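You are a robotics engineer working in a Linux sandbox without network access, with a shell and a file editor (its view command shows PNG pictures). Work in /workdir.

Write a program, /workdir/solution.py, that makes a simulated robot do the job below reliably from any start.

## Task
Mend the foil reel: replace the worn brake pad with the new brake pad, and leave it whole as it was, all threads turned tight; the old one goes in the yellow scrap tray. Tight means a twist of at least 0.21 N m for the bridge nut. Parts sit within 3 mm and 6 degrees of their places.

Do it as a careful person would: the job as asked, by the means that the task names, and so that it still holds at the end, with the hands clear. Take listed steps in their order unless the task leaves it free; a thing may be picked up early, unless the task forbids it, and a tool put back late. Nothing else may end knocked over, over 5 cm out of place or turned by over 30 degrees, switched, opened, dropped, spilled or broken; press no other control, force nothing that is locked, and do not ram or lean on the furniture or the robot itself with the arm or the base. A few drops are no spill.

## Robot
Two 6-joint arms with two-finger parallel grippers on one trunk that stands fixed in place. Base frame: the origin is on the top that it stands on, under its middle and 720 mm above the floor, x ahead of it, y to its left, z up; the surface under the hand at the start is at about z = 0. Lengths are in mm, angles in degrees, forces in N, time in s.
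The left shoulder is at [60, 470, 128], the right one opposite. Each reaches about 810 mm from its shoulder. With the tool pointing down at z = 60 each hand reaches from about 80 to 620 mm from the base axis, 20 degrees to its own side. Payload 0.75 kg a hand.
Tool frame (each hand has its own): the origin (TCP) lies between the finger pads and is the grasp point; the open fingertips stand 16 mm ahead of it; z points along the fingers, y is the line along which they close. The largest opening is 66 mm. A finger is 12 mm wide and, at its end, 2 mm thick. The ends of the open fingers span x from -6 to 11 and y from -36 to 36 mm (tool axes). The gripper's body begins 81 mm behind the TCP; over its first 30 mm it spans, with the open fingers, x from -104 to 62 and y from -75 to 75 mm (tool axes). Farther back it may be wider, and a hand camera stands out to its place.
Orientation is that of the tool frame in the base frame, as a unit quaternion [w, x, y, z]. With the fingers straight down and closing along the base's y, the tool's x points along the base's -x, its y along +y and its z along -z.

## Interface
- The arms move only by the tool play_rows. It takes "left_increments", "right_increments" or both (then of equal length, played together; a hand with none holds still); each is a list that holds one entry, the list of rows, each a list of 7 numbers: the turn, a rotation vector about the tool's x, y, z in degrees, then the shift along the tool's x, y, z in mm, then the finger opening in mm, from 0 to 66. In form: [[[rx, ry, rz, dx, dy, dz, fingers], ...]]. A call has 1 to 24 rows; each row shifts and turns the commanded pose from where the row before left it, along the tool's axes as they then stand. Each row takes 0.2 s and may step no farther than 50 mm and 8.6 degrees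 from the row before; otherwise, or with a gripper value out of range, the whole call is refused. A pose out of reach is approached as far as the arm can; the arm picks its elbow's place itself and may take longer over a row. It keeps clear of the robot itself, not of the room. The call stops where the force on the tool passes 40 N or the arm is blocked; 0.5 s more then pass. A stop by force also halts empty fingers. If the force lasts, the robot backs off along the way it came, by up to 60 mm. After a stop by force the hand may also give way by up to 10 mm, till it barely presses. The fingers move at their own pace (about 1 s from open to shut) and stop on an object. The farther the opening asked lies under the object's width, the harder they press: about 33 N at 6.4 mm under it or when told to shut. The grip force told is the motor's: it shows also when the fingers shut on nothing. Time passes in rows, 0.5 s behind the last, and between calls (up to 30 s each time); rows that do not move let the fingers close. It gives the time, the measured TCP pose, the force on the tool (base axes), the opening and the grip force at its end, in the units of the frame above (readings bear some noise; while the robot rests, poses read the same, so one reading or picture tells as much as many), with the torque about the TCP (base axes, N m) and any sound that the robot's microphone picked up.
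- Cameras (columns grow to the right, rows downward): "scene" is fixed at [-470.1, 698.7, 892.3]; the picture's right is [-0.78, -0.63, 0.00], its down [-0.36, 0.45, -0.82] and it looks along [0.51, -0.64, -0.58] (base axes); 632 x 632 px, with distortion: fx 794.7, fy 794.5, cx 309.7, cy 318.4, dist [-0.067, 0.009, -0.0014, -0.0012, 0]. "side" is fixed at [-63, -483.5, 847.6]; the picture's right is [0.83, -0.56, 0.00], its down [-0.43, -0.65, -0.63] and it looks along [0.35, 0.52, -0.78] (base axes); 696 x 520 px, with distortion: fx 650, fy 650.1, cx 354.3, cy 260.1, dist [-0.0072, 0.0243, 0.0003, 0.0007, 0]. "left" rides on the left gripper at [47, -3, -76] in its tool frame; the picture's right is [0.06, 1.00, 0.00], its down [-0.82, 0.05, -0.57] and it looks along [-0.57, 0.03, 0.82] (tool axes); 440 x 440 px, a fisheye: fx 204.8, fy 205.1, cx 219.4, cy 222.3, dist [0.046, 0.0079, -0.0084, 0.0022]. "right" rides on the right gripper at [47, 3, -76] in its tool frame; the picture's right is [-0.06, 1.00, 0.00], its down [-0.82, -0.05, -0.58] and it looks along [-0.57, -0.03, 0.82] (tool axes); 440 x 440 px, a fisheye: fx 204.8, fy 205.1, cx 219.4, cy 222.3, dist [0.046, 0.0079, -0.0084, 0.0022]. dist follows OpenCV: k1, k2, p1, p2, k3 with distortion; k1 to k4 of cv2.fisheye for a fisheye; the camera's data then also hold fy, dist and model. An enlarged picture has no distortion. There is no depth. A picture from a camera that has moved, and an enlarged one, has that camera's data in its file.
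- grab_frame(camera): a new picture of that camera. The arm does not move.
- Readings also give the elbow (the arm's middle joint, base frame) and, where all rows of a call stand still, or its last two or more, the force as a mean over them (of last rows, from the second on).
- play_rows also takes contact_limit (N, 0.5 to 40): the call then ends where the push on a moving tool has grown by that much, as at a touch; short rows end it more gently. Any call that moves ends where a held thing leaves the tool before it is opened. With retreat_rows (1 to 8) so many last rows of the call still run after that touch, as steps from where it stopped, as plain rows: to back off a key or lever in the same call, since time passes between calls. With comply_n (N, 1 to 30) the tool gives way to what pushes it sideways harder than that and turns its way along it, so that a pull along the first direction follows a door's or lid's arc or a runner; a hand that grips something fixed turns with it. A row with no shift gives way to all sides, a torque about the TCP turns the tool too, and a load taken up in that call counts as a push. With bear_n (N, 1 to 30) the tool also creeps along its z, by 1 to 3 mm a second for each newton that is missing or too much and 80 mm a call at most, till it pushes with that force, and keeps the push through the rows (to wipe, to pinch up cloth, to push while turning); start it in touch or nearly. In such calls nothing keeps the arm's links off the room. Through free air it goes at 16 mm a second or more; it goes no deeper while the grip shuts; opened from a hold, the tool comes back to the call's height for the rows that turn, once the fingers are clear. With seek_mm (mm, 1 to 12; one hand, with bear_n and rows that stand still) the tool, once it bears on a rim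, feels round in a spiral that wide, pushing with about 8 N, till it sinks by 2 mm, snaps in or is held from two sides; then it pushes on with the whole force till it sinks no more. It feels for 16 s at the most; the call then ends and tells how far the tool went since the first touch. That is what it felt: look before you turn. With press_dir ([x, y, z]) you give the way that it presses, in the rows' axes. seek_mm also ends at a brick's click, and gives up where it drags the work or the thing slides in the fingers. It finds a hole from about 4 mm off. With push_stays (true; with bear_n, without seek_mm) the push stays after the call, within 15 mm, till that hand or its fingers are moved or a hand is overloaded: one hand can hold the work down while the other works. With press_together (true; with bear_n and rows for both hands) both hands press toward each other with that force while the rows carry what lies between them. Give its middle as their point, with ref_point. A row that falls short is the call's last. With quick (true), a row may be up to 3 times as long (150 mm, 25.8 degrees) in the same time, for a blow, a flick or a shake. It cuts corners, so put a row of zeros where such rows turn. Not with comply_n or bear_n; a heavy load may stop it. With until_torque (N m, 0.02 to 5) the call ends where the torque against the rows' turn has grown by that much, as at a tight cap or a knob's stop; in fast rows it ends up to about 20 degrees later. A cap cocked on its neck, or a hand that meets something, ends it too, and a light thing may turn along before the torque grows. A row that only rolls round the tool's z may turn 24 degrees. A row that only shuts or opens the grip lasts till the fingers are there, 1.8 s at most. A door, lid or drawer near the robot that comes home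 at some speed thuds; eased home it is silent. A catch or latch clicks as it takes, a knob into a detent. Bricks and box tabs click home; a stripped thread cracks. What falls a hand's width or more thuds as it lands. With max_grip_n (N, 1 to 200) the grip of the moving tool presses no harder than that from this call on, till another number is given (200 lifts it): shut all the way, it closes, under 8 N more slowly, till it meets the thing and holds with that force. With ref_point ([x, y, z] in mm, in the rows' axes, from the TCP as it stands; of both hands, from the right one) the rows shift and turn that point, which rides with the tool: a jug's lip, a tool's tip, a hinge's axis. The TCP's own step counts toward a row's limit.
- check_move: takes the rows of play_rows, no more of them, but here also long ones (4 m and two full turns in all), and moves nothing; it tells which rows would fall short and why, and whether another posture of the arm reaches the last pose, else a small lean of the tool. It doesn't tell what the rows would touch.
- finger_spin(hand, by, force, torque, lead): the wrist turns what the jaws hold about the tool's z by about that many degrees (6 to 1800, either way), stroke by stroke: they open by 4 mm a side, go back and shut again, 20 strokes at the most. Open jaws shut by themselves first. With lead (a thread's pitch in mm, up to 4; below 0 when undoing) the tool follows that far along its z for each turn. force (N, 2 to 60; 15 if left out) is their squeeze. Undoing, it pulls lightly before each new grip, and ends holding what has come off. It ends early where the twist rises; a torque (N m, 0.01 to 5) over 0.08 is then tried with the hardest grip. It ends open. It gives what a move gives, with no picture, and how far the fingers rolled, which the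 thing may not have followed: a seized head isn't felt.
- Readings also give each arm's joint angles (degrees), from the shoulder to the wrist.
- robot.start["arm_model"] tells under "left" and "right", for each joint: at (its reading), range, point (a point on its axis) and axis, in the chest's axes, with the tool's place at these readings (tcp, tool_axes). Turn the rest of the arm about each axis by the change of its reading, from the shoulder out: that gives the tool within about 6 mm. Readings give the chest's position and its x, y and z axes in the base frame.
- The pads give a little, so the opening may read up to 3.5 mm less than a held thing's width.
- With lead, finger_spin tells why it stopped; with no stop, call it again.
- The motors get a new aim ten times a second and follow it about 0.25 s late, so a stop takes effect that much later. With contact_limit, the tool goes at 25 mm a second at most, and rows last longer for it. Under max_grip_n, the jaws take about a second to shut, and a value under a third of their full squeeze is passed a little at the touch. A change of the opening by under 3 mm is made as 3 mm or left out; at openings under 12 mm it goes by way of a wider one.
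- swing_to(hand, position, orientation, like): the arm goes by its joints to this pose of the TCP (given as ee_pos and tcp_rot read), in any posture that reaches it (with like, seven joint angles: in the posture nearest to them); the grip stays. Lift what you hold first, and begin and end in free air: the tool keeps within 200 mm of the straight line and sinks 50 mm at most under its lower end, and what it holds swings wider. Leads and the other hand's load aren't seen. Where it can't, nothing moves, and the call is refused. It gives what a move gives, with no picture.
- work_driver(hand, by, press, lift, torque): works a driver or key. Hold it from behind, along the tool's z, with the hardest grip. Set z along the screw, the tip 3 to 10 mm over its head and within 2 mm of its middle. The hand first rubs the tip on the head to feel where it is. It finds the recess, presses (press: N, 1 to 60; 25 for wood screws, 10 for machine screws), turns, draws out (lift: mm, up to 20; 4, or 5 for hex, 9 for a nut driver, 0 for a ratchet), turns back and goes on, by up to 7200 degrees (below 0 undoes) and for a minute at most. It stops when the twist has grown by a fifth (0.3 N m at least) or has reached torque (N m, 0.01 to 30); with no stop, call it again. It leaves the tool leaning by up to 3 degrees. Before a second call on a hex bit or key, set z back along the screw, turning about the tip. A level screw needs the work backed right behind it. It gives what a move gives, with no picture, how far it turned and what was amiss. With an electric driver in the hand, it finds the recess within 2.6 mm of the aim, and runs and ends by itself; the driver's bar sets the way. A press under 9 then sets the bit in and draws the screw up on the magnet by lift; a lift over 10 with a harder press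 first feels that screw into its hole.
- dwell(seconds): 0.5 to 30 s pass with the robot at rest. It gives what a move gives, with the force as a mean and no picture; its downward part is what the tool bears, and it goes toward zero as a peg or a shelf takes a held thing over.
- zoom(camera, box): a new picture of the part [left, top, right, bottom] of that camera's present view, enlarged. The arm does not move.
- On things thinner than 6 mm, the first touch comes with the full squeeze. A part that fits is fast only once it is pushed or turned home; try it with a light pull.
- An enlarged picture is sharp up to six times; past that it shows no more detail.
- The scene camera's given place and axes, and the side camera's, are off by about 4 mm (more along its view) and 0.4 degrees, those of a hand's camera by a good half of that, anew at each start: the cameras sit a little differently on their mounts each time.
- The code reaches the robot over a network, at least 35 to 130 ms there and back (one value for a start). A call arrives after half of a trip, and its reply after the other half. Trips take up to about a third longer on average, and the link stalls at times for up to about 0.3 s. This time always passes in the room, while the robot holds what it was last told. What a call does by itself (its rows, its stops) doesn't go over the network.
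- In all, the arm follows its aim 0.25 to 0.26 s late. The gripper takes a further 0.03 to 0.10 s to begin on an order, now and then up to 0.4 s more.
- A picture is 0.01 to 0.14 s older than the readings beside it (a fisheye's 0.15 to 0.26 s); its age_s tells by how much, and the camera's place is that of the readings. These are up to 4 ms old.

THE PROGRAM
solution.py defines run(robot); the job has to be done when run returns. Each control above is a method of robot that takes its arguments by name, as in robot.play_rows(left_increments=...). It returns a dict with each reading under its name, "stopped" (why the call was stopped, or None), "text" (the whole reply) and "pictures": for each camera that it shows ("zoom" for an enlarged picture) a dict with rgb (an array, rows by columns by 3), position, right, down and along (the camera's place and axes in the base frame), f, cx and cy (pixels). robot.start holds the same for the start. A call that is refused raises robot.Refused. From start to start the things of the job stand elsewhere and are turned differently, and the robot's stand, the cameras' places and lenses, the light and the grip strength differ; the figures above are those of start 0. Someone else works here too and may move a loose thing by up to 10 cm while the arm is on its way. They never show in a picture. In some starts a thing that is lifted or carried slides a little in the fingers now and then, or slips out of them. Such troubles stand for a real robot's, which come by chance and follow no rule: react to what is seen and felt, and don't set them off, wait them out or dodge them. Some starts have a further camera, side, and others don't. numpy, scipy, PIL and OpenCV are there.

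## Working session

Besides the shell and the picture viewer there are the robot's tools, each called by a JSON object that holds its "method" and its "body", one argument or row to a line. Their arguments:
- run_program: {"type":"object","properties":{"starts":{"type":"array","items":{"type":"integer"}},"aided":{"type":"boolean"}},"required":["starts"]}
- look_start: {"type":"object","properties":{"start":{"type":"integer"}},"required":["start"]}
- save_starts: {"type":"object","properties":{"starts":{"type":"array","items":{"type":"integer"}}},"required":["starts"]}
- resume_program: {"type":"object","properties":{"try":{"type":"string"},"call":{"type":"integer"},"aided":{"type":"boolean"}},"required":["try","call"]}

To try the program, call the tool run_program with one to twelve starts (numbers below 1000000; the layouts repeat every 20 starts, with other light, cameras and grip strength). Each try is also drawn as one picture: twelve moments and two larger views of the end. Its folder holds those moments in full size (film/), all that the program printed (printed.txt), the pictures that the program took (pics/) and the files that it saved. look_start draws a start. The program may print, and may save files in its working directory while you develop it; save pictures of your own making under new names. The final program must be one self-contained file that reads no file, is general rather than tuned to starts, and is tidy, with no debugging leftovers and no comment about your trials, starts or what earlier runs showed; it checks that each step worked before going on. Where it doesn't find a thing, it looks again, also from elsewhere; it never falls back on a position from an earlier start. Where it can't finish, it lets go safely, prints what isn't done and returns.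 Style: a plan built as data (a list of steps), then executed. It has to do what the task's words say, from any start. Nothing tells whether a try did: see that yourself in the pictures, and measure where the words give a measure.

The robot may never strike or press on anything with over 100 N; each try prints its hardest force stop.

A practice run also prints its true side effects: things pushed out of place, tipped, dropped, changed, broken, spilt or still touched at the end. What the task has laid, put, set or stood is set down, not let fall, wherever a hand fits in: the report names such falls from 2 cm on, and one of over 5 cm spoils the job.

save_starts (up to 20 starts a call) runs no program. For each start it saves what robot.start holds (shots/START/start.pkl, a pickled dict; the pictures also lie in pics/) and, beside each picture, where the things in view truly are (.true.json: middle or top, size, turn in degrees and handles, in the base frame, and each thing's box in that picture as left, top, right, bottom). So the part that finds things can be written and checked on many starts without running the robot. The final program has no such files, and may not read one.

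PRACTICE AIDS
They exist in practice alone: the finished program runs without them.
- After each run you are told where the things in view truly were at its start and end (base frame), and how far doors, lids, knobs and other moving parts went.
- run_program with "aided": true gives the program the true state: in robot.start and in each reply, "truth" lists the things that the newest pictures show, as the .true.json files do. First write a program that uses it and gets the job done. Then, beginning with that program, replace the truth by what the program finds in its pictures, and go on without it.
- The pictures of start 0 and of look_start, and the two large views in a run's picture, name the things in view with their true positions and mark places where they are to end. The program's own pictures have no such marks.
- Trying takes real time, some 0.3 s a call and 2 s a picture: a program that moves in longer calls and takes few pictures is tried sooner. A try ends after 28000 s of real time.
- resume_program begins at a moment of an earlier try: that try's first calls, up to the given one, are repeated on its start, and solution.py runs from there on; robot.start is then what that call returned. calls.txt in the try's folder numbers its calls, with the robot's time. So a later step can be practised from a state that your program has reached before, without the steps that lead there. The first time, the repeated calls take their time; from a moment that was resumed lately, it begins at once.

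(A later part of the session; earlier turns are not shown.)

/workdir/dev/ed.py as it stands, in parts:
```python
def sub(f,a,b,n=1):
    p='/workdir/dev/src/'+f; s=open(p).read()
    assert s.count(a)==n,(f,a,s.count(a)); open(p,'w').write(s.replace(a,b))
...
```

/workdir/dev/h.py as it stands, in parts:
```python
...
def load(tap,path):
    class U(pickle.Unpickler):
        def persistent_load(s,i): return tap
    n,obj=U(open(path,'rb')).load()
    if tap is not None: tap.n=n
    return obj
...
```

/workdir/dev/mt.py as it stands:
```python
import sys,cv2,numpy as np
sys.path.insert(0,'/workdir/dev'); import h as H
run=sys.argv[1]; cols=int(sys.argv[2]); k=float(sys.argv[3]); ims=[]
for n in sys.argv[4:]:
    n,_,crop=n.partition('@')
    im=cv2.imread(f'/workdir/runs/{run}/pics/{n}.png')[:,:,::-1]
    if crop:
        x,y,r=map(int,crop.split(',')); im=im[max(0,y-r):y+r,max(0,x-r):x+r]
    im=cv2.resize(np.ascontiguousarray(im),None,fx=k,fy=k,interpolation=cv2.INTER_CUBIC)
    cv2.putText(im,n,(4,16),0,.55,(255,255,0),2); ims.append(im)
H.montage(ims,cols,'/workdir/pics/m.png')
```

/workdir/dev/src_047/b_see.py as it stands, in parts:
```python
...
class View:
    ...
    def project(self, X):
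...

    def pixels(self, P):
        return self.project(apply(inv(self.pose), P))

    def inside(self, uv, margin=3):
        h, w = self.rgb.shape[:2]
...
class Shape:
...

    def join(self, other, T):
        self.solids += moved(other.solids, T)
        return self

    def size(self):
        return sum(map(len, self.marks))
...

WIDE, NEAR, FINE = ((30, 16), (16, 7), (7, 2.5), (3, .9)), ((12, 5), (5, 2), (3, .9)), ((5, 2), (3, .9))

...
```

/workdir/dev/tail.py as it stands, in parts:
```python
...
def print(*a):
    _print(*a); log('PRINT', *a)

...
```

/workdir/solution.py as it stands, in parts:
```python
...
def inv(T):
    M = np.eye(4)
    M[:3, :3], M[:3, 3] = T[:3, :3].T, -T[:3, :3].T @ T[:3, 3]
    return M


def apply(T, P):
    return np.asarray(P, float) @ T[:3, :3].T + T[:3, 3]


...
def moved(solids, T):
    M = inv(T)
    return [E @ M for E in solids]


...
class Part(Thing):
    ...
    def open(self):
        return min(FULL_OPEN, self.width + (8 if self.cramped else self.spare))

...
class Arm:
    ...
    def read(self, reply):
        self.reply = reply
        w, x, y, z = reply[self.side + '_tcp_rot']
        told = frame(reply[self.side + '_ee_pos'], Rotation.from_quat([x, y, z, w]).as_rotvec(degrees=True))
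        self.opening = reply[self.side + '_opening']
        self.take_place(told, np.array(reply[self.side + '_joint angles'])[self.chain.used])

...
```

```bash
cd /workdir/dev; grep -n "\.join(\|\.pixels(\|FINE" src/*.py; python - <<'E'
from ed import *
sub('b_see.py',"""    def pixels(self, P):
        return self.project(apply(inv(self.pose), P))

""","")
sub('b_see.py',"WIDE, NEAR, FINE = ((30, 16), (16, 7), (7, 2.5), (3, .9)), ((12, 5), (5, 2), (3, .9)), ((5, 2), (3, .9))","# The passes of a fit: how far it looks for an edge, and how wide of it a point may lie (pixels).\nWIDE, NEAR = ((30, 16), (16, 7), (7, 2.5), (3, .9)), ((12, 5), (5, 2), (3, .9))")
sub('b_see.py',"""    def join(self, other, T):
        self.solids += moved(other.solids, T)
        return self

""","")
s=open('tail.py').read()
open('tail.py','w').write("\nFINE = ((5, 2), (3, .9))\nView.pixels = lambda self, P: self.project(apply(inv(self.pose), P))\n"+s)
E
python build.py final; cd ..; python -c "import solution; print(len(solution.PLAN))"; grep -n "#" solution.py | grep -v "# ---" | cut -c1-150; cd dev; python tp.py 8 | tail -3; rm -rf src_048; cp -r src src_048; cp ../solution.py final_048.py
```

```text
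src/b_see.py:205:WIDE, NEAR, FINE = ((30, 16), (16, 7), (7, 2.5), (3, .9)), ((12, 5), (5, 2), (3, .9)), ((5, 2), (3, .9))
src/f_job.py:546:            print(f'{" ".join(step)}: {trouble}')
src/f_job.py:556:            print('Not done:', '; '.join(' '.join(step) for step in PLAN[i:]))
23
137:# A solid is a convex body, given by the rows (normal, offset) of its bounding planes.
197:# What a thing has more of than its surroundings, as weights on red, green and blue.
225:        self.blinds = self.own_blinds = []  # solids, in the camera's axes, that hide things: all, and the hand's own
226:        self.doubt = FIXED_CAMERA  # covariance of the pose, in the camera's axes
390:# The passes of a fit: how far it looks for an edge, and how wide of it a point may lie (pixels).
507:HAND_BODY = (corners((-14, -75, -83), (12, 75, -74)),                                                 # rail
510:                        for y in (-11, 11)]),                                                          # camera
512:             np.vstack([ring(0, 0, 40, z, 8) for z in (-104, -150, -190, -228)]))                      # wrist
514:PADS = frame((0, 0, FINGERTIP - 3))  # where a held part pivots
543:# The reel's frame stands on the table under the spindle, with y along the bridge.
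592:        self.pose = self.where = None  # where is 'reel', 'table', 'tray' or 'hand', or None while it is not known
594:        self.sure = .38 if name == 'spring' else .55  # the fit that settles it; nothing else is green
595:        self.lie, self.forms = np.eye(4), []  # its pose over the floor; the things that it may look like when toppled
637:    cramped = False  # whether there is little room for taking it where it lies
643:        self.hold = None  # its pose in the frame of the tool that holds it
809:    SLACK = np.array([.27, .62, .35, .05, .08, .4])   # how far a joint's aim must lead before the joint follows
810:    GIVE = np.array([1.33, .22, .25, 5.5, 1.55, 5.5])   # how far each joint yields to a N m
811:    TRIFLE = np.array([.07, .08, .15, 0, 0, .2])      # joint errors not worth turning back for
812:    SPARE = np.array([1, 3, 14, 5, 3, 5])             # what a plan leaves free before each joint's limit
813:    WAIST_STOP = 76.                                  # farther in, the arm meets the robot's body
814:    WRIST_STOP = 10.                                  # straighter, the wrist may flip over
832:    # -- where the arm is
896:    # -- looking
899:        time.sleep(.25)  # the picture is older than the readings
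957:    # -- moving
1084:TO_THE_WALL = 390  # free depth of the bench behind the reel, which is bolted to it
1085:TO_THE_SIDE = 603  # free width to each side of the robot
1087:FAILURE = 20  # what it adds to the cost of a stance that it has been tried in vain
1089:# A place for a part, the tool's pose that has it there, and the joint angles when it is raised by lift.
1134:        self.tried, self.failed = None, []  # the last tool pose that was made for, and those that came to nothing
1176:    # -- places
1242:    # -- stances
1247:        if part.toppled:  # the fingers close level, so that it does not roll
1287:            hold, squared = part.hold_for(lean), part.hold_for(lean._replace(cant=0))  # the pads square it
1334:        elif isinstance(part, Bar):  # it needs a spot from which it gets back
1359:    # -- ways
1384:        trees = [[arm.q]], [[goal]]  # the routes that are known to be clear from each end
1397:BAR_PULL = 2.5  # N: the bar's weight and its drag on the studs
1398:DRAW = (4, 8, 12, 16, 20, 38)  # the heights at which the bar is looked at on its way off the studs
1399:TIGHT, TIGHT_ENOUGH = .35, .26  # N m: what is aimed at, and what will do if the fingers slip before
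1493:        self.stance = None  # the one under which a hand is at work
1495:    # -- getting about
1525:    # -- finding
1668:    # -- taking and putting
1686:            part.where, part.dropped = None, True  # if the fingers miss it, it is to be looked for anew
1720:            part.where, part.dropped = None, True  # it may tip either way, and is to be looked for anew
1745:                return abs(gap(arm.pose @ part.hold, mouth)[3]) < 2.5  # an end that is caught tips it in the fingers
1747:                aim = shifted(aim, (-x, -y, 0))  # a leaning hand skids as it presses
1796:    # -- steps
1844:    # -- troubles
1882:REEL_LOOKOUTS = [(10, 130, 205, 0), (10, 90, 185, -40), (10, 80, 170, 20)]  # from the reel, toward the hand's side
 8 bring right nut reel       take r c 1.2 yaw   -0 pitch   0 roll  0 at(280,-380,-0) r25 | put r c 0.0 yaw   -0 pitch   0 roll  0 at(180,-130,-0) r14 0.2s
 8 tighten right nut          sweep 330 r c17.4 yaw -120 pitch   0 roll  0 at(180,-130,-120) r36 0.3s
8 total 16s
```

{"method": "run_program", "body": {
  "starts": [424,425,426,427,428,429,430,431,432,433,434,435]
}}

```text
start 424: the program ran to its end; ended at 1101 s after 723 calls; force stops 0; side effects: none; picture: runs/048_start424/film.png
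truly, at the start (base frame, mm): new brake pad middle [164.0, 114.0, 5.0], turned 102.0 degrees; reel hub middle [280.0, 50.0, 54.0], turned -90.0 degrees; narrow foil roll middle [280.0, 50.0, 57.0], turned -90.0 degrees; reel flange middle [280.0, 50.0, 89.0], turned -90.0 degrees; brake spring middle [280.0, 50.0, 104.0], turned -90.0 degrees; bridge bar middle [280.0, 50.0, 117.0], turned -90.0 degrees; bridge nut middle [280.0, 130.0, 129.0], turned -90.0 degrees; bridge nut middle [280.0, -30.0, 129.0], turned -90.0 degrees; worn brake pad middle [280.0, 50.0, 23.0], turned -90.0 degrees; yellow scrap tray top [323.0, -156.0, 4.0], turned -74.0 degrees; yellow scrap tray middle [323.0, -156.0, 14.0], turned -74.0 degrees; leaflet middle [568.0, -89.0, 133.0], turned -87.0 degrees
truly, at the end (base frame, mm): new brake pad middle [280.0, 50.0, 23.0], turned -109.0 degrees; reel hub middle [280.0, 50.0, 54.0], turned -91.0 degrees; narrow foil roll middle [280.0, 49.0, 57.0], turned -91.0 degrees; reel flange middle [280.0, 50.0, 89.0], turned -96.0 degrees; brake spring middle [280.0, 50.0, 104.0], turned -73.0 degrees; bridge bar middle [280.0, 50.0, 117.0], turned -90.0 degrees; bridge nut middle [280.0, 130.0, 128.0], turned -4.0 degrees; bridge nut middle [280.0, -30.0, 128.0], turned 143.0 degrees; worn brake pad middle [324.0, -161.0, 9.0], turned -72.0 degrees; yellow scrap tray top [325.0, -159.0, 4.0], turned -74.0 degrees; yellow scrap tray middle [325.0, -159.0, 14.0], turned -74.0 degrees
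take_off right nut: the right arm was stopped in row 1 (right hand): the held thing left the tool
take_off right nut: the right arm was stopped in row 5 (right hand): the held thing left the tool
bring flange table: the left arm was stopped in row 8 (left hand): the held thing left the tool
the left nut is tight at 0.28 N m
the right nut is tight at 0.36 N m
The reel is mended.

start 425: the program ran to its end; ended at 1054 s after 650 calls; force stops 0; side effects: none; picture: runs/048_start425/film.png
truly, at the start (base frame, mm): new brake pad middle [173.0, 129.0, 5.0], turned 156.0 degrees; reel hub middle [280.0, 50.0, 54.0], turned -90.0 degrees; narrow foil roll middle [280.0, 50.0, 57.0], turned -90.0 degrees; reel flange middle [280.0, 50.0, 89.0], turned -90.0 degrees; brake spring middle [280.0, 50.0, 104.0], turned -90.0 degrees; bridge bar middle [280.0, 50.0, 117.0], turned -90.0 degrees; bridge nut middle [280.0, 130.0, 129.0], turned -90.0 degrees; bridge nut middle [280.0, -30.0, 129.0], turned -90.0 degrees; worn brake pad middle [280.0, 50.0, 23.0], turned -90.0 degrees; yellow scrap tray top [147.0, -102.0, 4.0], turned -92.0 degrees; leaflet middle [459.0, 51.0, 133.0], turned -80.0 degrees; yellow scrap tray middle [147.0, -102.0, 14.0], turned -92.0 degrees
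truly, at the end (base frame, mm): new brake pad middle [280.0, 51.0, 23.0], turned -3.0 degrees; reel hub middle [280.0, 50.0, 54.0], turned -92.0 degrees; narrow foil roll middle [281.0, 50.0, 57.0], turned -91.0 degrees; reel flange middle [280.0, 50.0, 89.0], turned -94.0 degrees; brake spring middle [280.0, 50.0, 104.0], turned -90.0 degrees; bridge bar middle [280.0, 50.0, 117.0], turned -90.0 degrees; bridge nut middle [280.0, 130.0, 128.0], turned -79.0 degrees; bridge nut middle [280.0, -30.0, 128.0], turned 161.0 degrees; worn brake pad middle [147.0, -104.0, 9.0], turned 113.0 degrees; yellow scrap tray top [147.0, -107.0, 4.0], turned -92.0 degrees; yellow scrap tray middle [147.0, -107.0, 14.0], turned -92.0 degrees; leaflet middle [459.0, 51.0, 133.0], turned -80.0 degrees
the left nut is tight at 0.46 N m
the right nut is tight at 0.43 N m
The reel is mended.

start 426: the program ran to its end; ended at 1027 s after 667 calls; force stops 0; side effects: none; picture: runs/048_start426/film.png
truly, at the start (base frame, mm): new brake pad middle [230.0, 193.0, 5.0], turned 107.0 degrees; reel hub middle [230.0, 0.0, 54.0], turned -90.0 degrees; narrow foil roll middle [230.0, 0.0, 57.0], turned -90.0 degrees; reel flange middle [230.0, 0.0, 89.0], turned -90.0 degrees; brake spring middle [230.0, 0.0, 104.0], turned -90.0 degrees; bridge bar middle [230.0, 0.0, 117.0], turned -90.0 degrees; bridge nut middle [230.0, 80.0, 129.0], turned -90.0 degrees; bridge nut middle [230.0, -80.0, 129.0], turned -90.0 degrees; worn brake pad middle [230.0, 0.0, 23.0], turned -90.0 degrees; yellow scrap tray top [123.0, -226.0, 4.0], turned -109.0 degrees; leaflet middle [420.0, 75.0, 133.0], turned -80.0 degrees; yellow scrap tray middle [123.0, -226.0, 14.0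], turned -109.0 degrees
truly, at the end (base frame, mm): new brake pad middle [230.0, 0.0, 23.0], turned -152.0 degrees; reel hub middle [230.0, 0.0, 54.0], turned -82.0 degrees; narrow foil roll middle [230.0, 1.0, 57.0], turned -91.0 degrees; reel flange middle [230.0, 0.0, 89.0], turned -99.0 degrees; brake spring middle [230.0, -1.0, 104.0], turned -107.0 degrees; bridge bar middle [230.0, 0.0, 117.0], turned -90.0 degrees; bridge nut middle [230.0, 80.0, 128.0], turned -62.0 degrees; bridge nut middle [230.0, -80.0, 128.0], turned 159.0 degrees; worn brake pad middle [123.0, -227.0, 9.0], turned -108.0 degrees; yellow scrap tray top [123.0, -226.0, 4.0], turned -109.0 degrees; yellow scrap tray middle [123.0, -226.0, 14.0], turned -109.0 degrees; leaflet middle [420.0, 75.0, 133.0], turned -80.0 degrees
the left nut is tight at 0.46 N m
the right nut is tight at 0.50 N m
The reel is mended.

start 427: the program ran to its end; ended at 1001 s after 654 calls; force stops 0; side effects: none; picture: runs/048_start427/film.png
truly, at the start (base frame, mm): new brake pad middle [262.0, 179.0, 5.0], turned -129.0 degrees; reel hub middle [180.0, 50.0, 54.0], turned -90.0 degrees; narrow foil roll middle [180.0, 50.0, 57.0], turned -90.0 degrees; reel flange middle [180.0, 50.0, 89.0], turned -90.0 degrees; brake spring middle [180.0, 50.0, 104.0], turned -90.0 degrees; bridge bar middle [180.0, 50.0, 117.0], turned -90.0 degrees; bridge nut middle [180.0, 130.0, 129.0], turned -90.0 degrees; bridge nut middle [180.0, -30.0, 129.0], turned -90.0 degrees; worn brake pad middle [180.0, 50.0, 23.0], turned -90.0 degrees; yellow scrap tray top [123.0, -201.0, 4.0], turned -68.0 degrees; leaflet middle [438.0, -7.0, 133.0], turned -89.0 degrees; yellow scrap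 tray middle [123.0, -201.0, 14.0], turned -68.0 degrees
truly, at the end (base frame, mm): new brake pad middle [180.0, 51.0, 23.0], turned -101.0 degrees; reel hub middle [180.0, 50.0, 54.0], turned -91.0 degrees; narrow foil roll middle [180.0, 49.0, 57.0], turned -90.0 degrees; reel flange middle [180.0, 50.0, 89.0], turned -91.0 degrees; brake spring middle [180.0, 50.0, 104.0], turned -92.0 degrees; bridge bar middle [180.0, 50.0, 117.0], turned -90.0 degrees; bridge nut middle [180.0, 130.0, 128.0], turned -61.0 degrees; bridge nut middle [180.0, -30.0, 128.0], turned -179.0 degrees; worn brake pad middle [119.0, -203.0, 9.0], turned -65.0 degrees; yellow scrap tray top [122.0, -201.0, 4.0], turned -68.0 degrees; yellow scrap tray middle [122.0, -201.0, 14.0], turned -68.0 degrees
bring new pad reel: the new pad is not where it was
the left nut is tight at 0.36 N m
the right nut is tight at 0.44 N m
The reel is mended.

start 428: the program ran to its end; ended at 1175 s after 687 calls; force stops 0; side effects: none; picture: runs/048_start428/film.png
truly, at the start (base frame, mm): new brake pad middle [189.0, 117.0, 5.0], turned 22.0 degrees; reel hub middle [180.0, -50.0, 54.0], turned -90.0 degrees; narrow foil roll middle [180.0, -50.0, 57.0], turned -90.0 degrees; reel flange middle [180.0, -50.0, 89.0], turned -90.0 degrees; brake spring middle [180.0, -50.0, 104.0], turned -90.0 degrees; bridge bar middle [180.0, -50.0, 117.0], turned -90.0 degrees; bridge nut middle [180.0, 30.0, 129.0], turned -90.0 degrees; bridge nut middle [180.0, -130.0, 129.0], turned -90.0 degrees; worn brake pad middle [180.0, -50.0, 23.0], turned -90.0 degrees; yellow scrap tray top [132.0, -276.0, 4.0], turned -96.0 degrees; leaflet middle [397.0, -76.0, 133.0],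 turned -89.0 degrees; yellow scrap tray middle [132.0, -276.0, 14.0], turned -96.0 degrees
truly, at the end (base frame, mm): new brake pad middle [180.0, -50.0, 23.0], turned 92.0 degrees; reel hub middle [180.0, -50.0, 54.0], turned -87.0 degrees; narrow foil roll middle [181.0, -50.0, 57.0], turned -88.0 degrees; reel flange middle [180.0, -50.0, 89.0], turned -95.0 degrees; brake spring middle [180.0, -51.0, 104.0], turned -105.0 degrees; bridge bar middle [180.0, -51.0, 117.0], turned -90.0 degrees; bridge nut middle [180.0, 30.0, 128.0], turned -63.0 degrees; bridge nut middle [180.0, -130.0, 128.0], turned 126.0 degrees; worn brake pad middle [133.0, -276.0, 9.0], turned -89.0 degrees; yellow scrap tray top [132.0, -275.0, 4.0], turned -95.0 degrees; yellow scrap tray middle [132.0, -275.0, 14.0], turned -95.0 degrees; leaflet middle [397.0, -76.0, 133.0], turned -89.0 degrees
the left nut is tight at 0.48 N m
bring right nut reel: the right arm was stopped in row 6 (right hand): the held thing left the tool
the right nut is tight at 0.33 N m
The reel is mended.

start 429: the program ran to its end; ended at 1026 s after 662 calls; force stops 0; side effects: none; picture: runs/048_start429/film.png
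truly, at the start (base frame, mm): new brake pad middle [144.0, 216.0, 5.0], turned -30.0 degrees; reel hub middle [230.0, 0.0, 54.0], turned -90.0 degrees; narrow foil roll middle [230.0, 0.0, 57.0], turned -90.0 degrees; reel flange middle [230.0, 0.0, 89.0], turned -90.0 degrees; brake spring middle [230.0, 0.0, 104.0], turned -90.0 degrees; bridge bar middle [230.0, 0.0, 117.0], turned -90.0 degrees; bridge nut middle [230.0, 80.0, 129.0], turned -90.0 degrees; bridge nut middle [230.0, -80.0, 129.0], turned -90.0 degrees; worn brake pad middle [230.0, 0.0, 23.0], turned -90.0 degrees; yellow scrap tray top [96.0, -181.0, 4.0], turned -65.0 degrees; leaflet middle [449.0, 23.0, 133.0], turned -77.0 degrees; yellow scrap tray middle [96.0, -181.0, 14.0], turned -65.0 degrees
truly, at the end (base frame, mm): new brake pad middle [230.0, -1.0, 23.0], turned -31.0 degrees; reel hub middle [230.0, 0.0, 54.0], turned -89.0 degrees; narrow foil roll middle [230.0, 0.0, 57.0], turned -89.0 degrees; reel flange middle [230.0, 1.0, 89.0], turned -89.0 degrees; brake spring middle [229.0, 0.0, 104.0], turned -92.0 degrees; bridge bar middle [229.0, 0.0, 117.0], turned -90.0 degrees; bridge nut middle [230.0, 80.0, 128.0], turned -62.0 degrees; bridge nut middle [230.0, -80.0, 128.0], turned 158.0 degrees; worn brake pad middle [97.0, -184.0, 9.0], turned -75.0 degrees; yellow scrap tray top [97.0, -186.0, 4.0], turned -65.0 degrees; yellow scrap tray middle [97.0, -186.0, 14.0], turned -65.0 degrees; leaflet middle [449.0, 23.0, 133.0], turned -77.0 degrees
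the left nut is tight at 0.42 N m
the right nut is tight at 0.47 N m
The reel is mended.

start 430: the program ran to its end; ended at 1047 s after 676 calls; force stops 0; side effects: none; picture: runs/048_start430/film.png
truly, at the start (base frame, mm): new brake pad middle [370.0, 192.0, 5.0], turned 148.0 degrees; reel hub middle [180.0, -50.0, 54.0], turned -90.0 degrees; narrow foil roll middle [180.0, -50.0, 57.0], turned -90.0 degrees; reel flange middle [180.0, -50.0, 89.0], turned -90.0 degrees; brake spring middle [180.0, -50.0, 104.0], turned -90.0 degrees; bridge bar middle [180.0, -50.0, 117.0], turned -90.0 degrees; bridge nut middle [180.0, 30.0, 129.0], turned -90.0 degrees; bridge nut middle [180.0, -130.0, 129.0], turned -90.0 degrees; worn brake pad middle [180.0, -50.0, 23.0], turned -90.0 degrees; yellow scrap tray top [85.0, -253.0, 4.0], turned -80.0 degrees; leaflet middle [422.0, -143.0, 133.0], turned -83.0 degrees; yellow scrap tray middle [85.0, -253.0, 14.0], turned -80.0 degrees
truly, at the end (base frame, mm): new brake pad middle [180.0, -50.0, 23.0], turned -142.0 degrees; reel hub middle [180.0, -49.0, 54.0], turned -86.0 degrees; narrow foil roll middle [180.0, -49.0, 57.0], turned -90.0 degrees; reel flange middle [180.0, -50.0, 89.0], turned -91.0 degrees; brake spring middle [180.0, -50.0, 104.0], turned -90.0 degrees; bridge bar middle [180.0, -51.0, 117.0], turned -90.0 degrees; bridge nut middle [180.0, 30.0, 128.0], turned -61.0 degrees; bridge nut middle [180.0, -130.0, 128.0], turned 154.0 degrees; worn brake pad middle [86.0, -254.0, 9.0], turned -70.0 degrees; yellow scrap tray top [85.0, -253.0, 4.0], turned -80.0 degrees; yellow scrap tray middle [85.0, -253.0, 14.0], turned -80.0 degrees; leaflet middle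 [422.0, -143.0, 133.0], turned -83.0 degrees
bring left nut reel: the left nut is not where it was
the left nut is tight at 0.45 N m
the right nut is tight at 0.43 N m
The reel is mended.

start 431: the program ran to its end; ended at 1082 s after 727 calls; force stops 0; side effects: none; picture: runs/048_start431/film.png
truly, at the start (base frame, mm): new brake pad middle [425.0, 246.0, 5.0], turned 99.0 degrees; reel hub middle [230.0, 50.0, 54.0], turned -90.0 degrees; narrow foil roll middle [230.0, 50.0, 57.0], turned -90.0 degrees; reel flange middle [230.0, 50.0, 89.0], turned -90.0 degrees; brake spring middle [230.0, 50.0, 104.0], turned -90.0 degrees; bridge bar middle [230.0, 50.0, 117.0], turned -90.0 degrees; bridge nut middle [230.0, 130.0, 129.0], turned -90.0 degrees; bridge nut middle [230.0, -30.0, 129.0], turned -90.0 degrees; worn brake pad middle [230.0, 50.0, 23.0], turned -90.0 degrees; yellow scrap tray top [147.0, -157.0, 4.0], turned -122.0 degrees; leaflet middle [505.0, -46.0, 133.0], turned -92.0 degrees
truly, at the end (base frame, mm): new brake pad middle [230.0, 50.0, 23.0], turned 69.0 degrees; reel hub middle [230.0, 49.0, 54.0], turned -92.0 degrees; narrow foil roll middle [230.0, 50.0, 57.0], turned -89.0 degrees; reel flange middle [230.0, 50.0, 89.0], turned -89.0 degrees; brake spring middle [230.0, 49.0, 104.0], turned -98.0 degrees; bridge bar middle [231.0, 49.0, 117.0], turned -90.0 degrees; bridge nut middle [230.0, 130.0, 128.0], turned -63.0 degrees; bridge nut middle [230.0, -30.0, 128.0], turned 179.0 degrees; worn brake pad middle [147.0, -168.0, 9.0], turned -43.0 degrees; yellow scrap tray top [144.0, -160.0, 4.0], turned -122.0 degrees; yellow scrap tray middle [144.0, -160.0, 14.0], turned -122.0 degrees
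take_off spring: the left arm was stopped in row 7 (left hand): the held thing left the tool
the left nut is tight at 0.36 N m
the right nut is tight at 0.27 N m
The reel is mended.

start 432: the program ran to its end; ended at 1070 s after 653 calls; force stops 0; side effects: none; picture: runs/048_start432/film.png
truly, at the start (base frame, mm): new brake pad middle [509.0, 40.0, 5.0], turned 89.0 degrees; reel hub middle [380.0, 50.0, 54.0], turned -90.0 degrees; narrow foil roll middle [380.0, 50.0, 57.0], turned -90.0 degrees; reel flange middle [380.0, 50.0, 89.0], turned -90.0 degrees; bridge bar middle [380.0, 50.0, 117.0], turned -90.0 degrees; bridge nut middle [380.0, 130.0, 129.0], turned -90.0 degrees; bridge nut middle [380.0, -30.0, 129.0], turned -90.0 degrees; worn brake pad middle [380.0, 50.0, 23.0], turned -90.0 degrees; yellow scrap tray top [346.0, -207.0, 4.0], turned -53.0 degrees; yellow scrap tray middle [346.0, -207.0, 14.0], turned -53.0 degrees; leaflet middle [656.0, 53.0, 133.0], turned -87.0 degrees
truly, at the end (base frame, mm): reel hub middle [380.0, 50.0, 54.0], turned -89.0 degrees; narrow foil roll middle [380.0, 50.0, 57.0], turned -89.0 degrees; reel flange middle [379.0, 50.0, 89.0], turned -90.0 degrees; bridge bar middle [381.0, 50.0, 117.0], turned -90.0 degrees; bridge nut middle [380.0, 130.0, 128.0], turned -94.0 degrees; bridge nut middle [380.0, -30.0, 128.0], turned 162.0 degrees; worn brake pad middle [345.0, -209.0, 9.0], turned 114.0 degrees; yellow scrap tray top [346.0, -208.0, 4.0], turned -53.0 degrees; yellow scrap tray middle [346.0, -208.0, 14.0], turned -53.0 degrees
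bring flange reel: the flange is not where it was
the left nut is tight at 0.50 N m
the right nut is tight at 0.45 N m
The reel is mended.

start 433: the program ran to its end; ended at 980 s after 636 calls; force stops 0; side effects: none; picture: runs/048_start433/film.png
truly, at the start (base frame, mm): new brake pad middle [163.0, 259.0, 5.0], turned -61.0 degrees; reel hub middle [180.0, 50.0, 54.0], turned -90.0 degrees; narrow foil roll middle [180.0, 50.0, 57.0], turned -90.0 degrees; reel flange middle [180.0, 50.0, 89.0], turned -90.0 degrees; bridge bar middle [180.0, 50.0, 117.0], turned -90.0 degrees; bridge nut middle [180.0, 130.0, 129.0], turned -90.0 degrees; bridge nut middle [180.0, -30.0, 129.0], turned -90.0 degrees; worn brake pad middle [180.0, 50.0, 23.0], turned -90.0 degrees; yellow scrap tray top [112.0, -161.0, 4.0], turned -83.0 degrees; leaflet middle [431.0, -54.0, 133.0], turned -97.0 degrees
truly, at the end (base frame, mm): new brake pad middle [180.0, 50.0, 23.0], turned -61.0 degrees; reel hub middle [180.0, 50.0, 54.0], turned -110.0 degrees; narrow foil roll middle [181.0, 51.0, 57.0], turned -90.0 degrees; reel flange middle [180.0, 50.0, 89.0], turned -89.0 degrees; bridge bar middle [181.0, 49.0, 117.0], turned -90.0 degrees; bridge nut middle [180.0, 130.0, 128.0], turned -63.0 degrees; bridge nut middle [180.0, -30.0, 128.0], turned -124.0 degrees; worn brake pad middle [113.0, -162.0, 9.0], turned -84.0 degrees; yellow scrap tray top [111.0, -161.0, 4.0], turned -83.0 degrees; yellow scrap tray middle [111.0, -161.0, 14.0], turned -83.0 degrees; leaflet middle [431.0, -54.0, 133.0], turned -97.0 degrees
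the left nut is tight at 0.41 N m
the right nut is tight at 0.48 N m
The reel is mended.

start 434: the program ran to its end; ended at 1064 s after 627 calls; force stops 0; side effects: none; picture: runs/048_start434/film.png
truly, at the start (base frame, mm): new brake pad middle [291.0, -18.0, 5.0], turned 24.0 degrees; reel hub middle [180.0, 0.0, 54.0], turned -90.0 degrees; narrow foil roll middle [180.0, 0.0, 57.0], turned -90.0 degrees; reel flange middle [180.0, 0.0, 89.0], turned -90.0 degrees; brake spring middle [180.0, 0.0, 104.0], turned -90.0 degrees; bridge bar middle [180.0, 0.0, 117.0], turned -90.0 degrees; bridge nut middle [180.0, 80.0, 129.0], turned -90.0 degrees; bridge nut middle [180.0, -80.0, 129.0], turned -90.0 degrees; worn brake pad middle [180.0, 0.0, 23.0], turned -90.0 degrees; yellow scrap tray top [240.0, -247.0, 4.0], turned -111.0 degrees; leaflet middle [441.0, -3.0, 133.0], turned -90.0 degrees; yellow scrap tray middle [240.0, -247.0, 14.0], turned -111.0 degrees
truly, at the end (base frame, mm): new brake pad middle [180.0, -1.0, 23.0], turned -56.0 degrees; reel hub middle [179.0, 0.0, 54.0], turned -91.0 degrees; narrow foil roll middle [179.0, 0.0, 57.0], turned -90.0 degrees; reel flange middle [180.0, -1.0, 89.0], turned -90.0 degrees; brake spring middle [179.0, 0.0, 104.0], turned -90.0 degrees; bridge bar middle [180.0, 0.0, 117.0], turned -90.0 degrees; bridge nut middle [180.0, 80.0, 128.0], turned -130.0 degrees; bridge nut middle [180.0, -80.0, 128.0], turned -126.0 degrees; worn brake pad middle [237.0, -247.0, 9.0], turned -110.0 degrees; yellow scrap tray top [240.0, -246.0, 4.0], turned -111.0 degrees; yellow scrap tray middle [240.0, -246.0, 14.0], turned -111.0 degrees
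the left nut is tight at 0.49 N m
the right nut is tight at 0.38 N m
The reel is mended.

start 435: the program ran to its end; ended at 2111 s after 854 calls; force stops 0; side effects: none; picture: runs/048_start435/film.png
truly, at the start (base frame, mm): new brake pad middle [39.0, 197.0, 5.0], turned -27.0 degrees; reel hub middle [130.0, 50.0, 54.0], turned -90.0 degrees; narrow foil roll middle [130.0, 50.0, 57.0], turned -90.0 degrees; reel flange middle [130.0, 50.0, 89.0], turned -90.0 degrees; brake spring middle [130.0, 50.0, 104.0], turned -90.0 degrees; bridge bar middle [130.0, 50.0, 117.0], turned -90.0 degrees; bridge nut middle [130.0, 130.0, 129.0], turned -90.0 degrees; bridge nut middle [130.0, -30.0, 129.0], turned -90.0 degrees; worn brake pad middle [130.0, 50.0, 23.0], turned -90.0 degrees; yellow scrap tray top [58.0, -145.0, 4.0], turned -115.0 degrees; leaflet middle [361.0, 33.0, 133.0], turned -77.0 degrees
truly, at the end (base frame, mm): new brake pad middle [130.0, 50.0, 23.0], turned -17.0 degrees; reel hub middle [131.0, 50.0, 54.0], turned -88.0 degrees; narrow foil roll middle [131.0, 50.0, 57.0], turned -89.0 degrees; reel flange middle [130.0, 49.0, 89.0], turned -101.0 degrees; brake spring middle [130.0, 49.0, 104.0], turned -91.0 degrees; bridge bar middle [125.0, 49.0, 129.0], turned -87.0 degrees; bridge nut middle [136.0, 249.0, 7.0], turned -92.0 degrees; bridge nut middle [221.0, -150.0, 7.0], turned -141.0 degrees; worn brake pad middle [64.0, -148.0, 9.0], turned -115.0 degrees; yellow scrap tray top [57.0, -146.0, 4.0], turned -116.0 degrees; yellow scrap tray middle [57.0, -146.0, 14.0], turned -116.0 degrees; leaflet middle [361.0, 33.0, 133.0], turned -77.0 degrees
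bring spring reel: the spring is not where it was
bring spring reel: the spring is not where it was
bring spring reel: the spring is not where it was
bring bridge bar reel: the left hand does not see the reel
bring bridge bar reel: the bridge bar sticks
bring bridge bar reel: the left arm was stopped in row 1 (left hand): the held thing left the tool
bring bridge bar reel: the bridge bar is nowhere to be seen
bring bridge bar reel: the bridge bar is nowhere to be seen
Not done: bring bridge bar reel; bring left nut reel; tighten left nut; bring right nut reel; tighten right nut; rest
```

View /workdir/runs/048_start435/film.png

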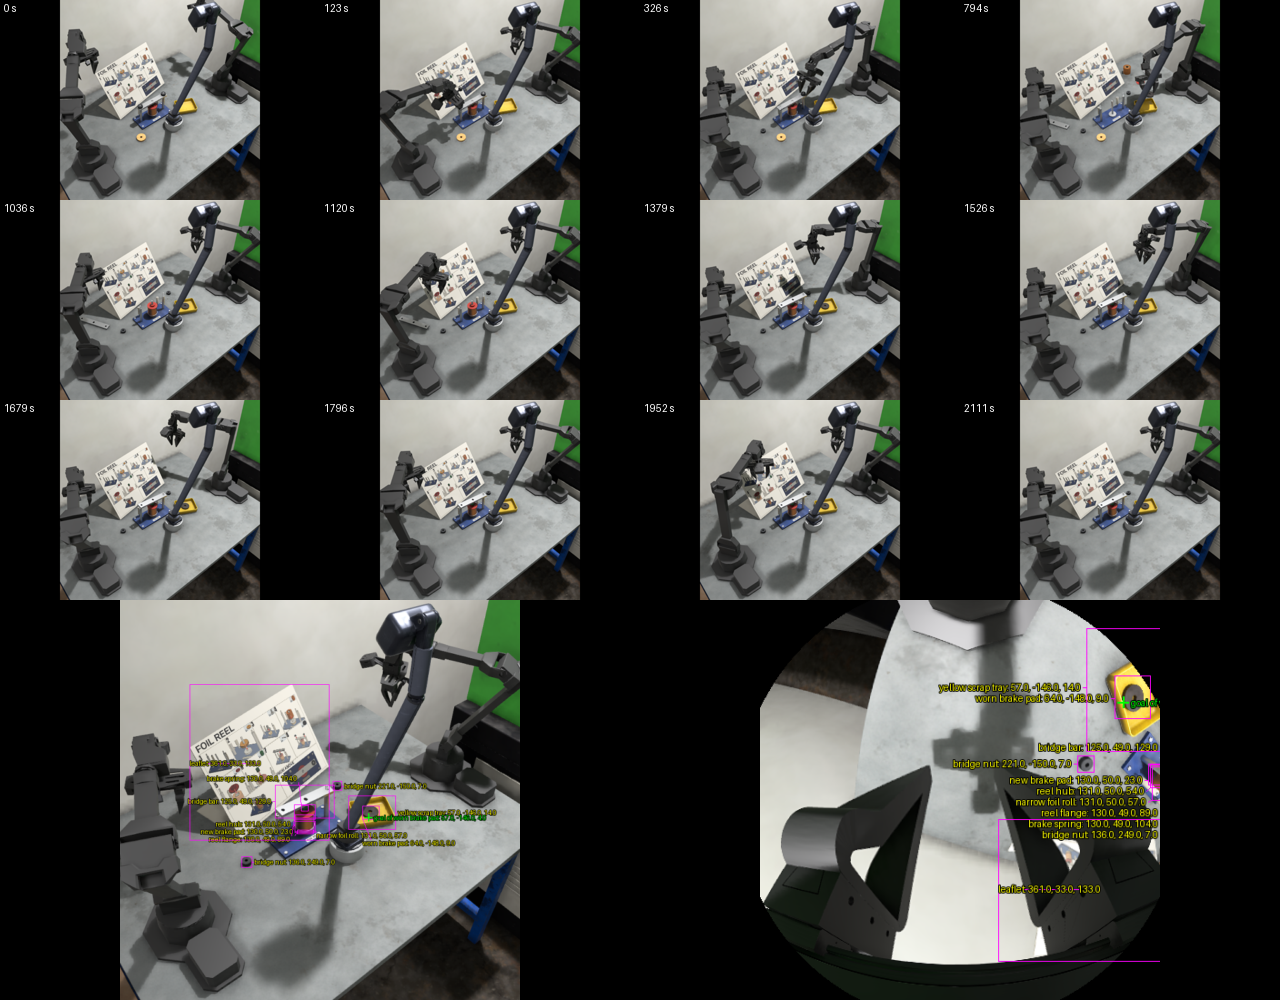

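View /workdir/runs/048_start432/film.png

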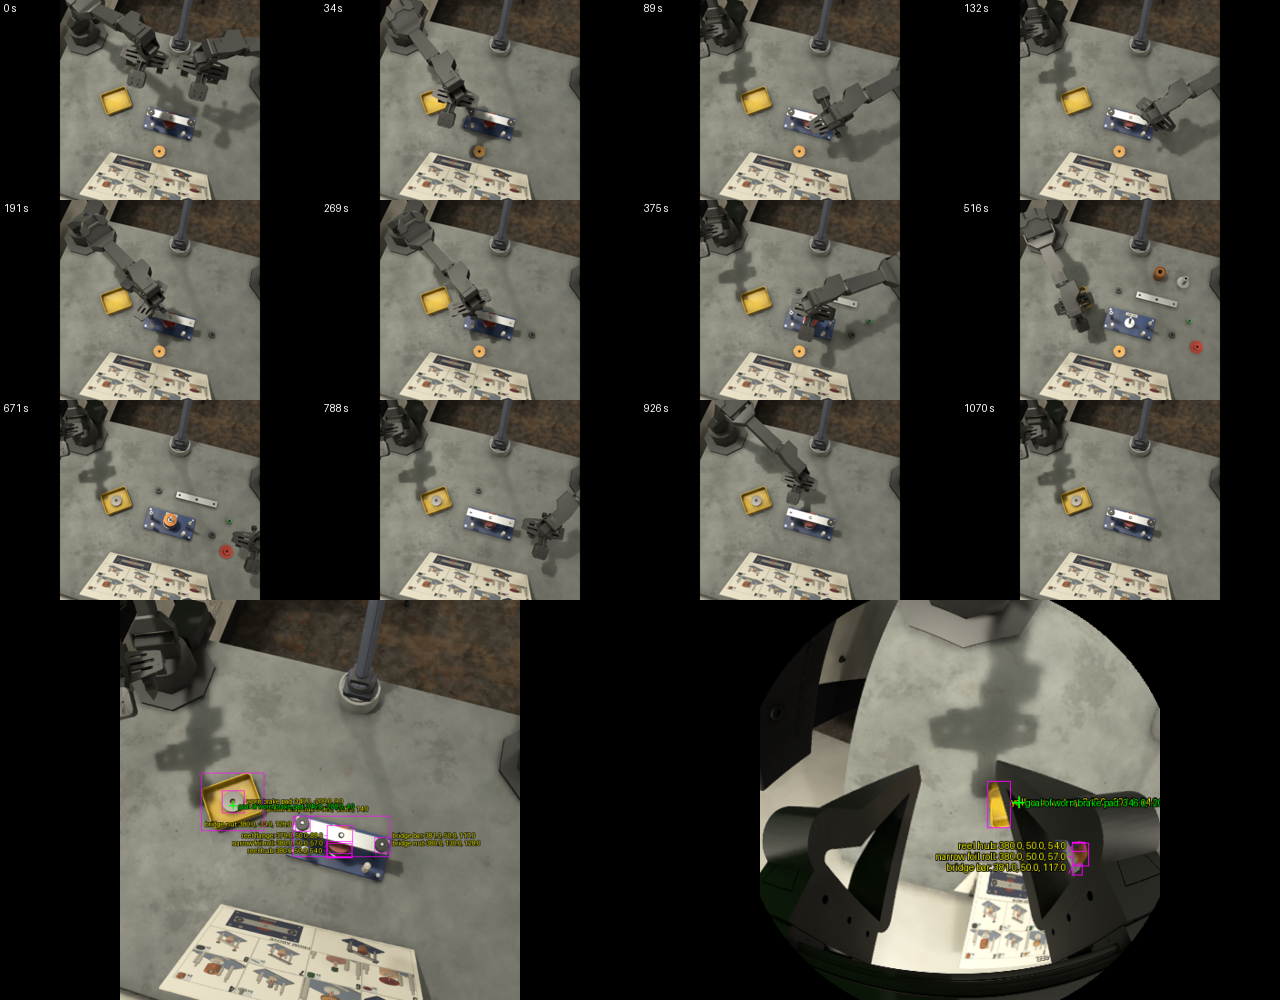

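```bash
cd /workdir; ls runs/048_start435; head -3 runs/048_start435/calls.txt | cut -c1-200; grep -n "left the tool" runs/048_start435/calls.txt | cut -c1-200; sed -n '600,720p' runs/048_start435/calls.txt | cut -c1-110
```

```text
calls.txt
film
film.png
pics
printed.txt
solution.py
1 0.4 s grab_frame
2 4.5 s play_rows
3 4.9 s grab_frame
600 1169.0 s play_rows
601 1169.9 s play_rows
602 1171.5 s play_rows
603 1172.4 s play_rows
604 1173.2 s play_rows
605 1174.9 s play_rows
606 1177.5 s play_rows
607 1177.9 s grab_frame
608 1183.8 s play_rows
609 1188.7 s play_rows
610 1189.0 s grab_frame
611 1190.4 s play_rows
612 1190.8 s grab_frame
613 1191.7 s play_rows
614 1192.5 s play_rows
615 1193.5 s play_rows
616 1194.3 s play_rows
617 1195.3 s play_rows
618 1197.2 s play_rows
619 1199.1 s play_rows
620 1200.1 s play_rows
621 1202.3 s play_rows
622 1202.7 s grab_frame
623 1204.2 s play_rows
624 1209.1 s play_rows
625 1212.2 s play_rows
626 1212.6 s grab_frame
627 1214.1 s play_rows
628 1214.5 s grab_frame
629 1215.4 s play_rows
630 1216.3 s play_rows
631 1217.1 s play_rows
632 1218.6 s play_rows
633 1219.8 s play_rows
634 1222.4 s play_rows
635 1222.8 s grab_frame
636 1228.6 s play_rows
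637 1229.7 s play_rows
638 1230.0 s grab_frame
639 1231.2 s play_rows
640 1231.6 s grab_frame
641 1232.6 s play_rows
642 1233.5 s play_rows
643 1234.3 s play_rows
644 1235.2 s play_rows
645 1236.0 s play_rows
646 1236.9 s play_rows
647 1237.7 s play_rows
648 1238.7 s play_rows
649 1239.5 s play_rows
650 1240.3 s play_rows
651 1241.2 s play_rows
652 1242.0 s play_rows
653 1243.0 s play_rows
654 1243.9 s play_rows
655 1246.0 s play_rows
656 1251.2 s play_rows
657 1256.5 s play_rows
658 1256.9 s grab_frame
659 1258.1 s play_rows
660 1258.6 s grab_frame
661 1260.2 s dwell
662 1261.3 s play_rows
663 1262.4 s play_rows
664 1262.8 s grab_frame
665 1264.3 s play_rows
666 1264.7 s grab_frame
667 1265.7 s play_rows
668 1266.5 s play_rows
669 1267.3 s play_rows
670 1268.2 s play_rows
671 1269.0 s play_rows
672 1269.9 s play_rows
673 1270.7 s play_rows
674 1271.5 s play_rows
675 1272.4 s play_rows
676 1273.3 s play_rows
677 1274.2 s play_rows
678 1275.1 s play_rows
679 1275.9 s play_rows
680 1276.8 s play_rows
681 1278.4 s play_rows
682 1283.1 s play_rows
683 1283.5 s grab_frame
684 1285.3 s play_rows
685 1286.5 s play_rows
686 1288.2 s dwell
687 1289.8 s play_rows
688 1290.9 s play_rows
689 1291.3 s grab_frame
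690 1292.3 s play_rows
691 1292.7 s grab_frame
692 1294.0 s play_rows
693 1295.7 s dwell
694 1297.0 s play_rows
695 1297.9 s play_rows
696 1298.0 s grab_frame
697 1298.2 s grab_frame
698 1298.7 s grab_frame
699 1299.1 s grab_frame
700 1304.9 s play_rows
701 1307.5 s play_rows
702 1307.9 s grab_frame
703 1308.3 s grab_frame
704 1309.6 s play_rows
705 1310.0 s grab_frame
706 1318.2 s play_rows
707 1320.9 s play_rows
708 1321.2 s grab_frame
709 1345.4 s play_rows
710 1345.8 s grab_frame
711 1348.8 s play_rows
712 1351.2 s play_rows
713 1351.7 s grab_frame
714 1351.8 s grab_frame
715 1352.0 s grab_frame
716 1372.1 s play_rows
717 1374.9 s play_rows
718 1375.3 s grab_frame
719 1378.4 s play_rows
720 1378.8 s grab_frame
```

```bash
cd /workdir/dev; python - <<'E'
import glob,json,os
for f in sorted(glob.glob('/workdir/runs/048_start435/pics/*.json')):
    n=os.path.basename(f)[:-5]
    if 640<=int(n.split('_')[0])<=800:
        d=json.load(open(f)); print(n,[round(x) for x in d['position']],end=' | ')
E
```

```text
640_right [282, -255, 302] | 641_scene [-654, 626, 1040] | 642_side [-1237, 1203, 1445] | 644_right [134, -232, 184] | 647_right [232, -259, 143] | 649_right [230, -260, 93] | 657_right [226, -256, 144] | 660_right [199, 26, 218] | 662_right [199, 23, 194] | 672_right [201, 16, 222] | 676_left [343, 370, 166] | 678_left [343, 374, 117] | 686_left [342, 371, 170] | 689_left [125, 104, 243] | 691_left [132, 102, 243] | 709_left [129, 101, 230] | 711_left [130, 112, 235] | 715_left [132, 114, 241] | 717_left [130, 139, 235] | 735_left [130, 147, 212] | 741_left [129, 144, 236] | 743_left [130, 149, 236] | 748_scene [-654, 626, 1040] | 749_side [-1237, 1203, 1445] | 750_left [135, 154, 249] | 751_right [191, -412, 302] | 754_left [117, 92, 273] | 755_left [117, 92, 273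] | 757_left [123, 93, 264] | 760_right [84, -212, 274] | 762_right [84, -222, 279] | 765_left [205, 252, 305] | 766_scene [-654, 626, 1040] | 767_side [-1237, 1203, 1445] | 770_right [81, -218, 271] | 772_right [209, -235, 307] | 773_scene [-654, 626, 1040] | 774_side [-1237, 1203, 1445] | 777_left [265, 291, 299] | 778_scene [-654, 626, 1040] | 779_side [-1237, 1203, 1445] | 782_right [285, -256, 302] | 783_scene [-654, 626, 1040] | 784_side [-1237, 1203, 1445] | 787_left [108, 137, 257] | 789_left [204, 214, 309] | 790_scene [-654, 626, 1040] | 791_side [-1237, 1203, 1445] | 793_left [105, 186, 274] | 796_right [84, -240, 272] | 798_right [200, -194, 309] | 799_scene [-654, 626, 1040] | 800_side [-1237, 1203, 1445] | 
```

```bash
cd /workdir/dev; python mt.py 048_start435 4 1.4 686_left 689_left 691_left 709_left 711_left 715_left 717_left 735_left 741_left 743_left 750_left 755_left
```

```text
(no output)
```

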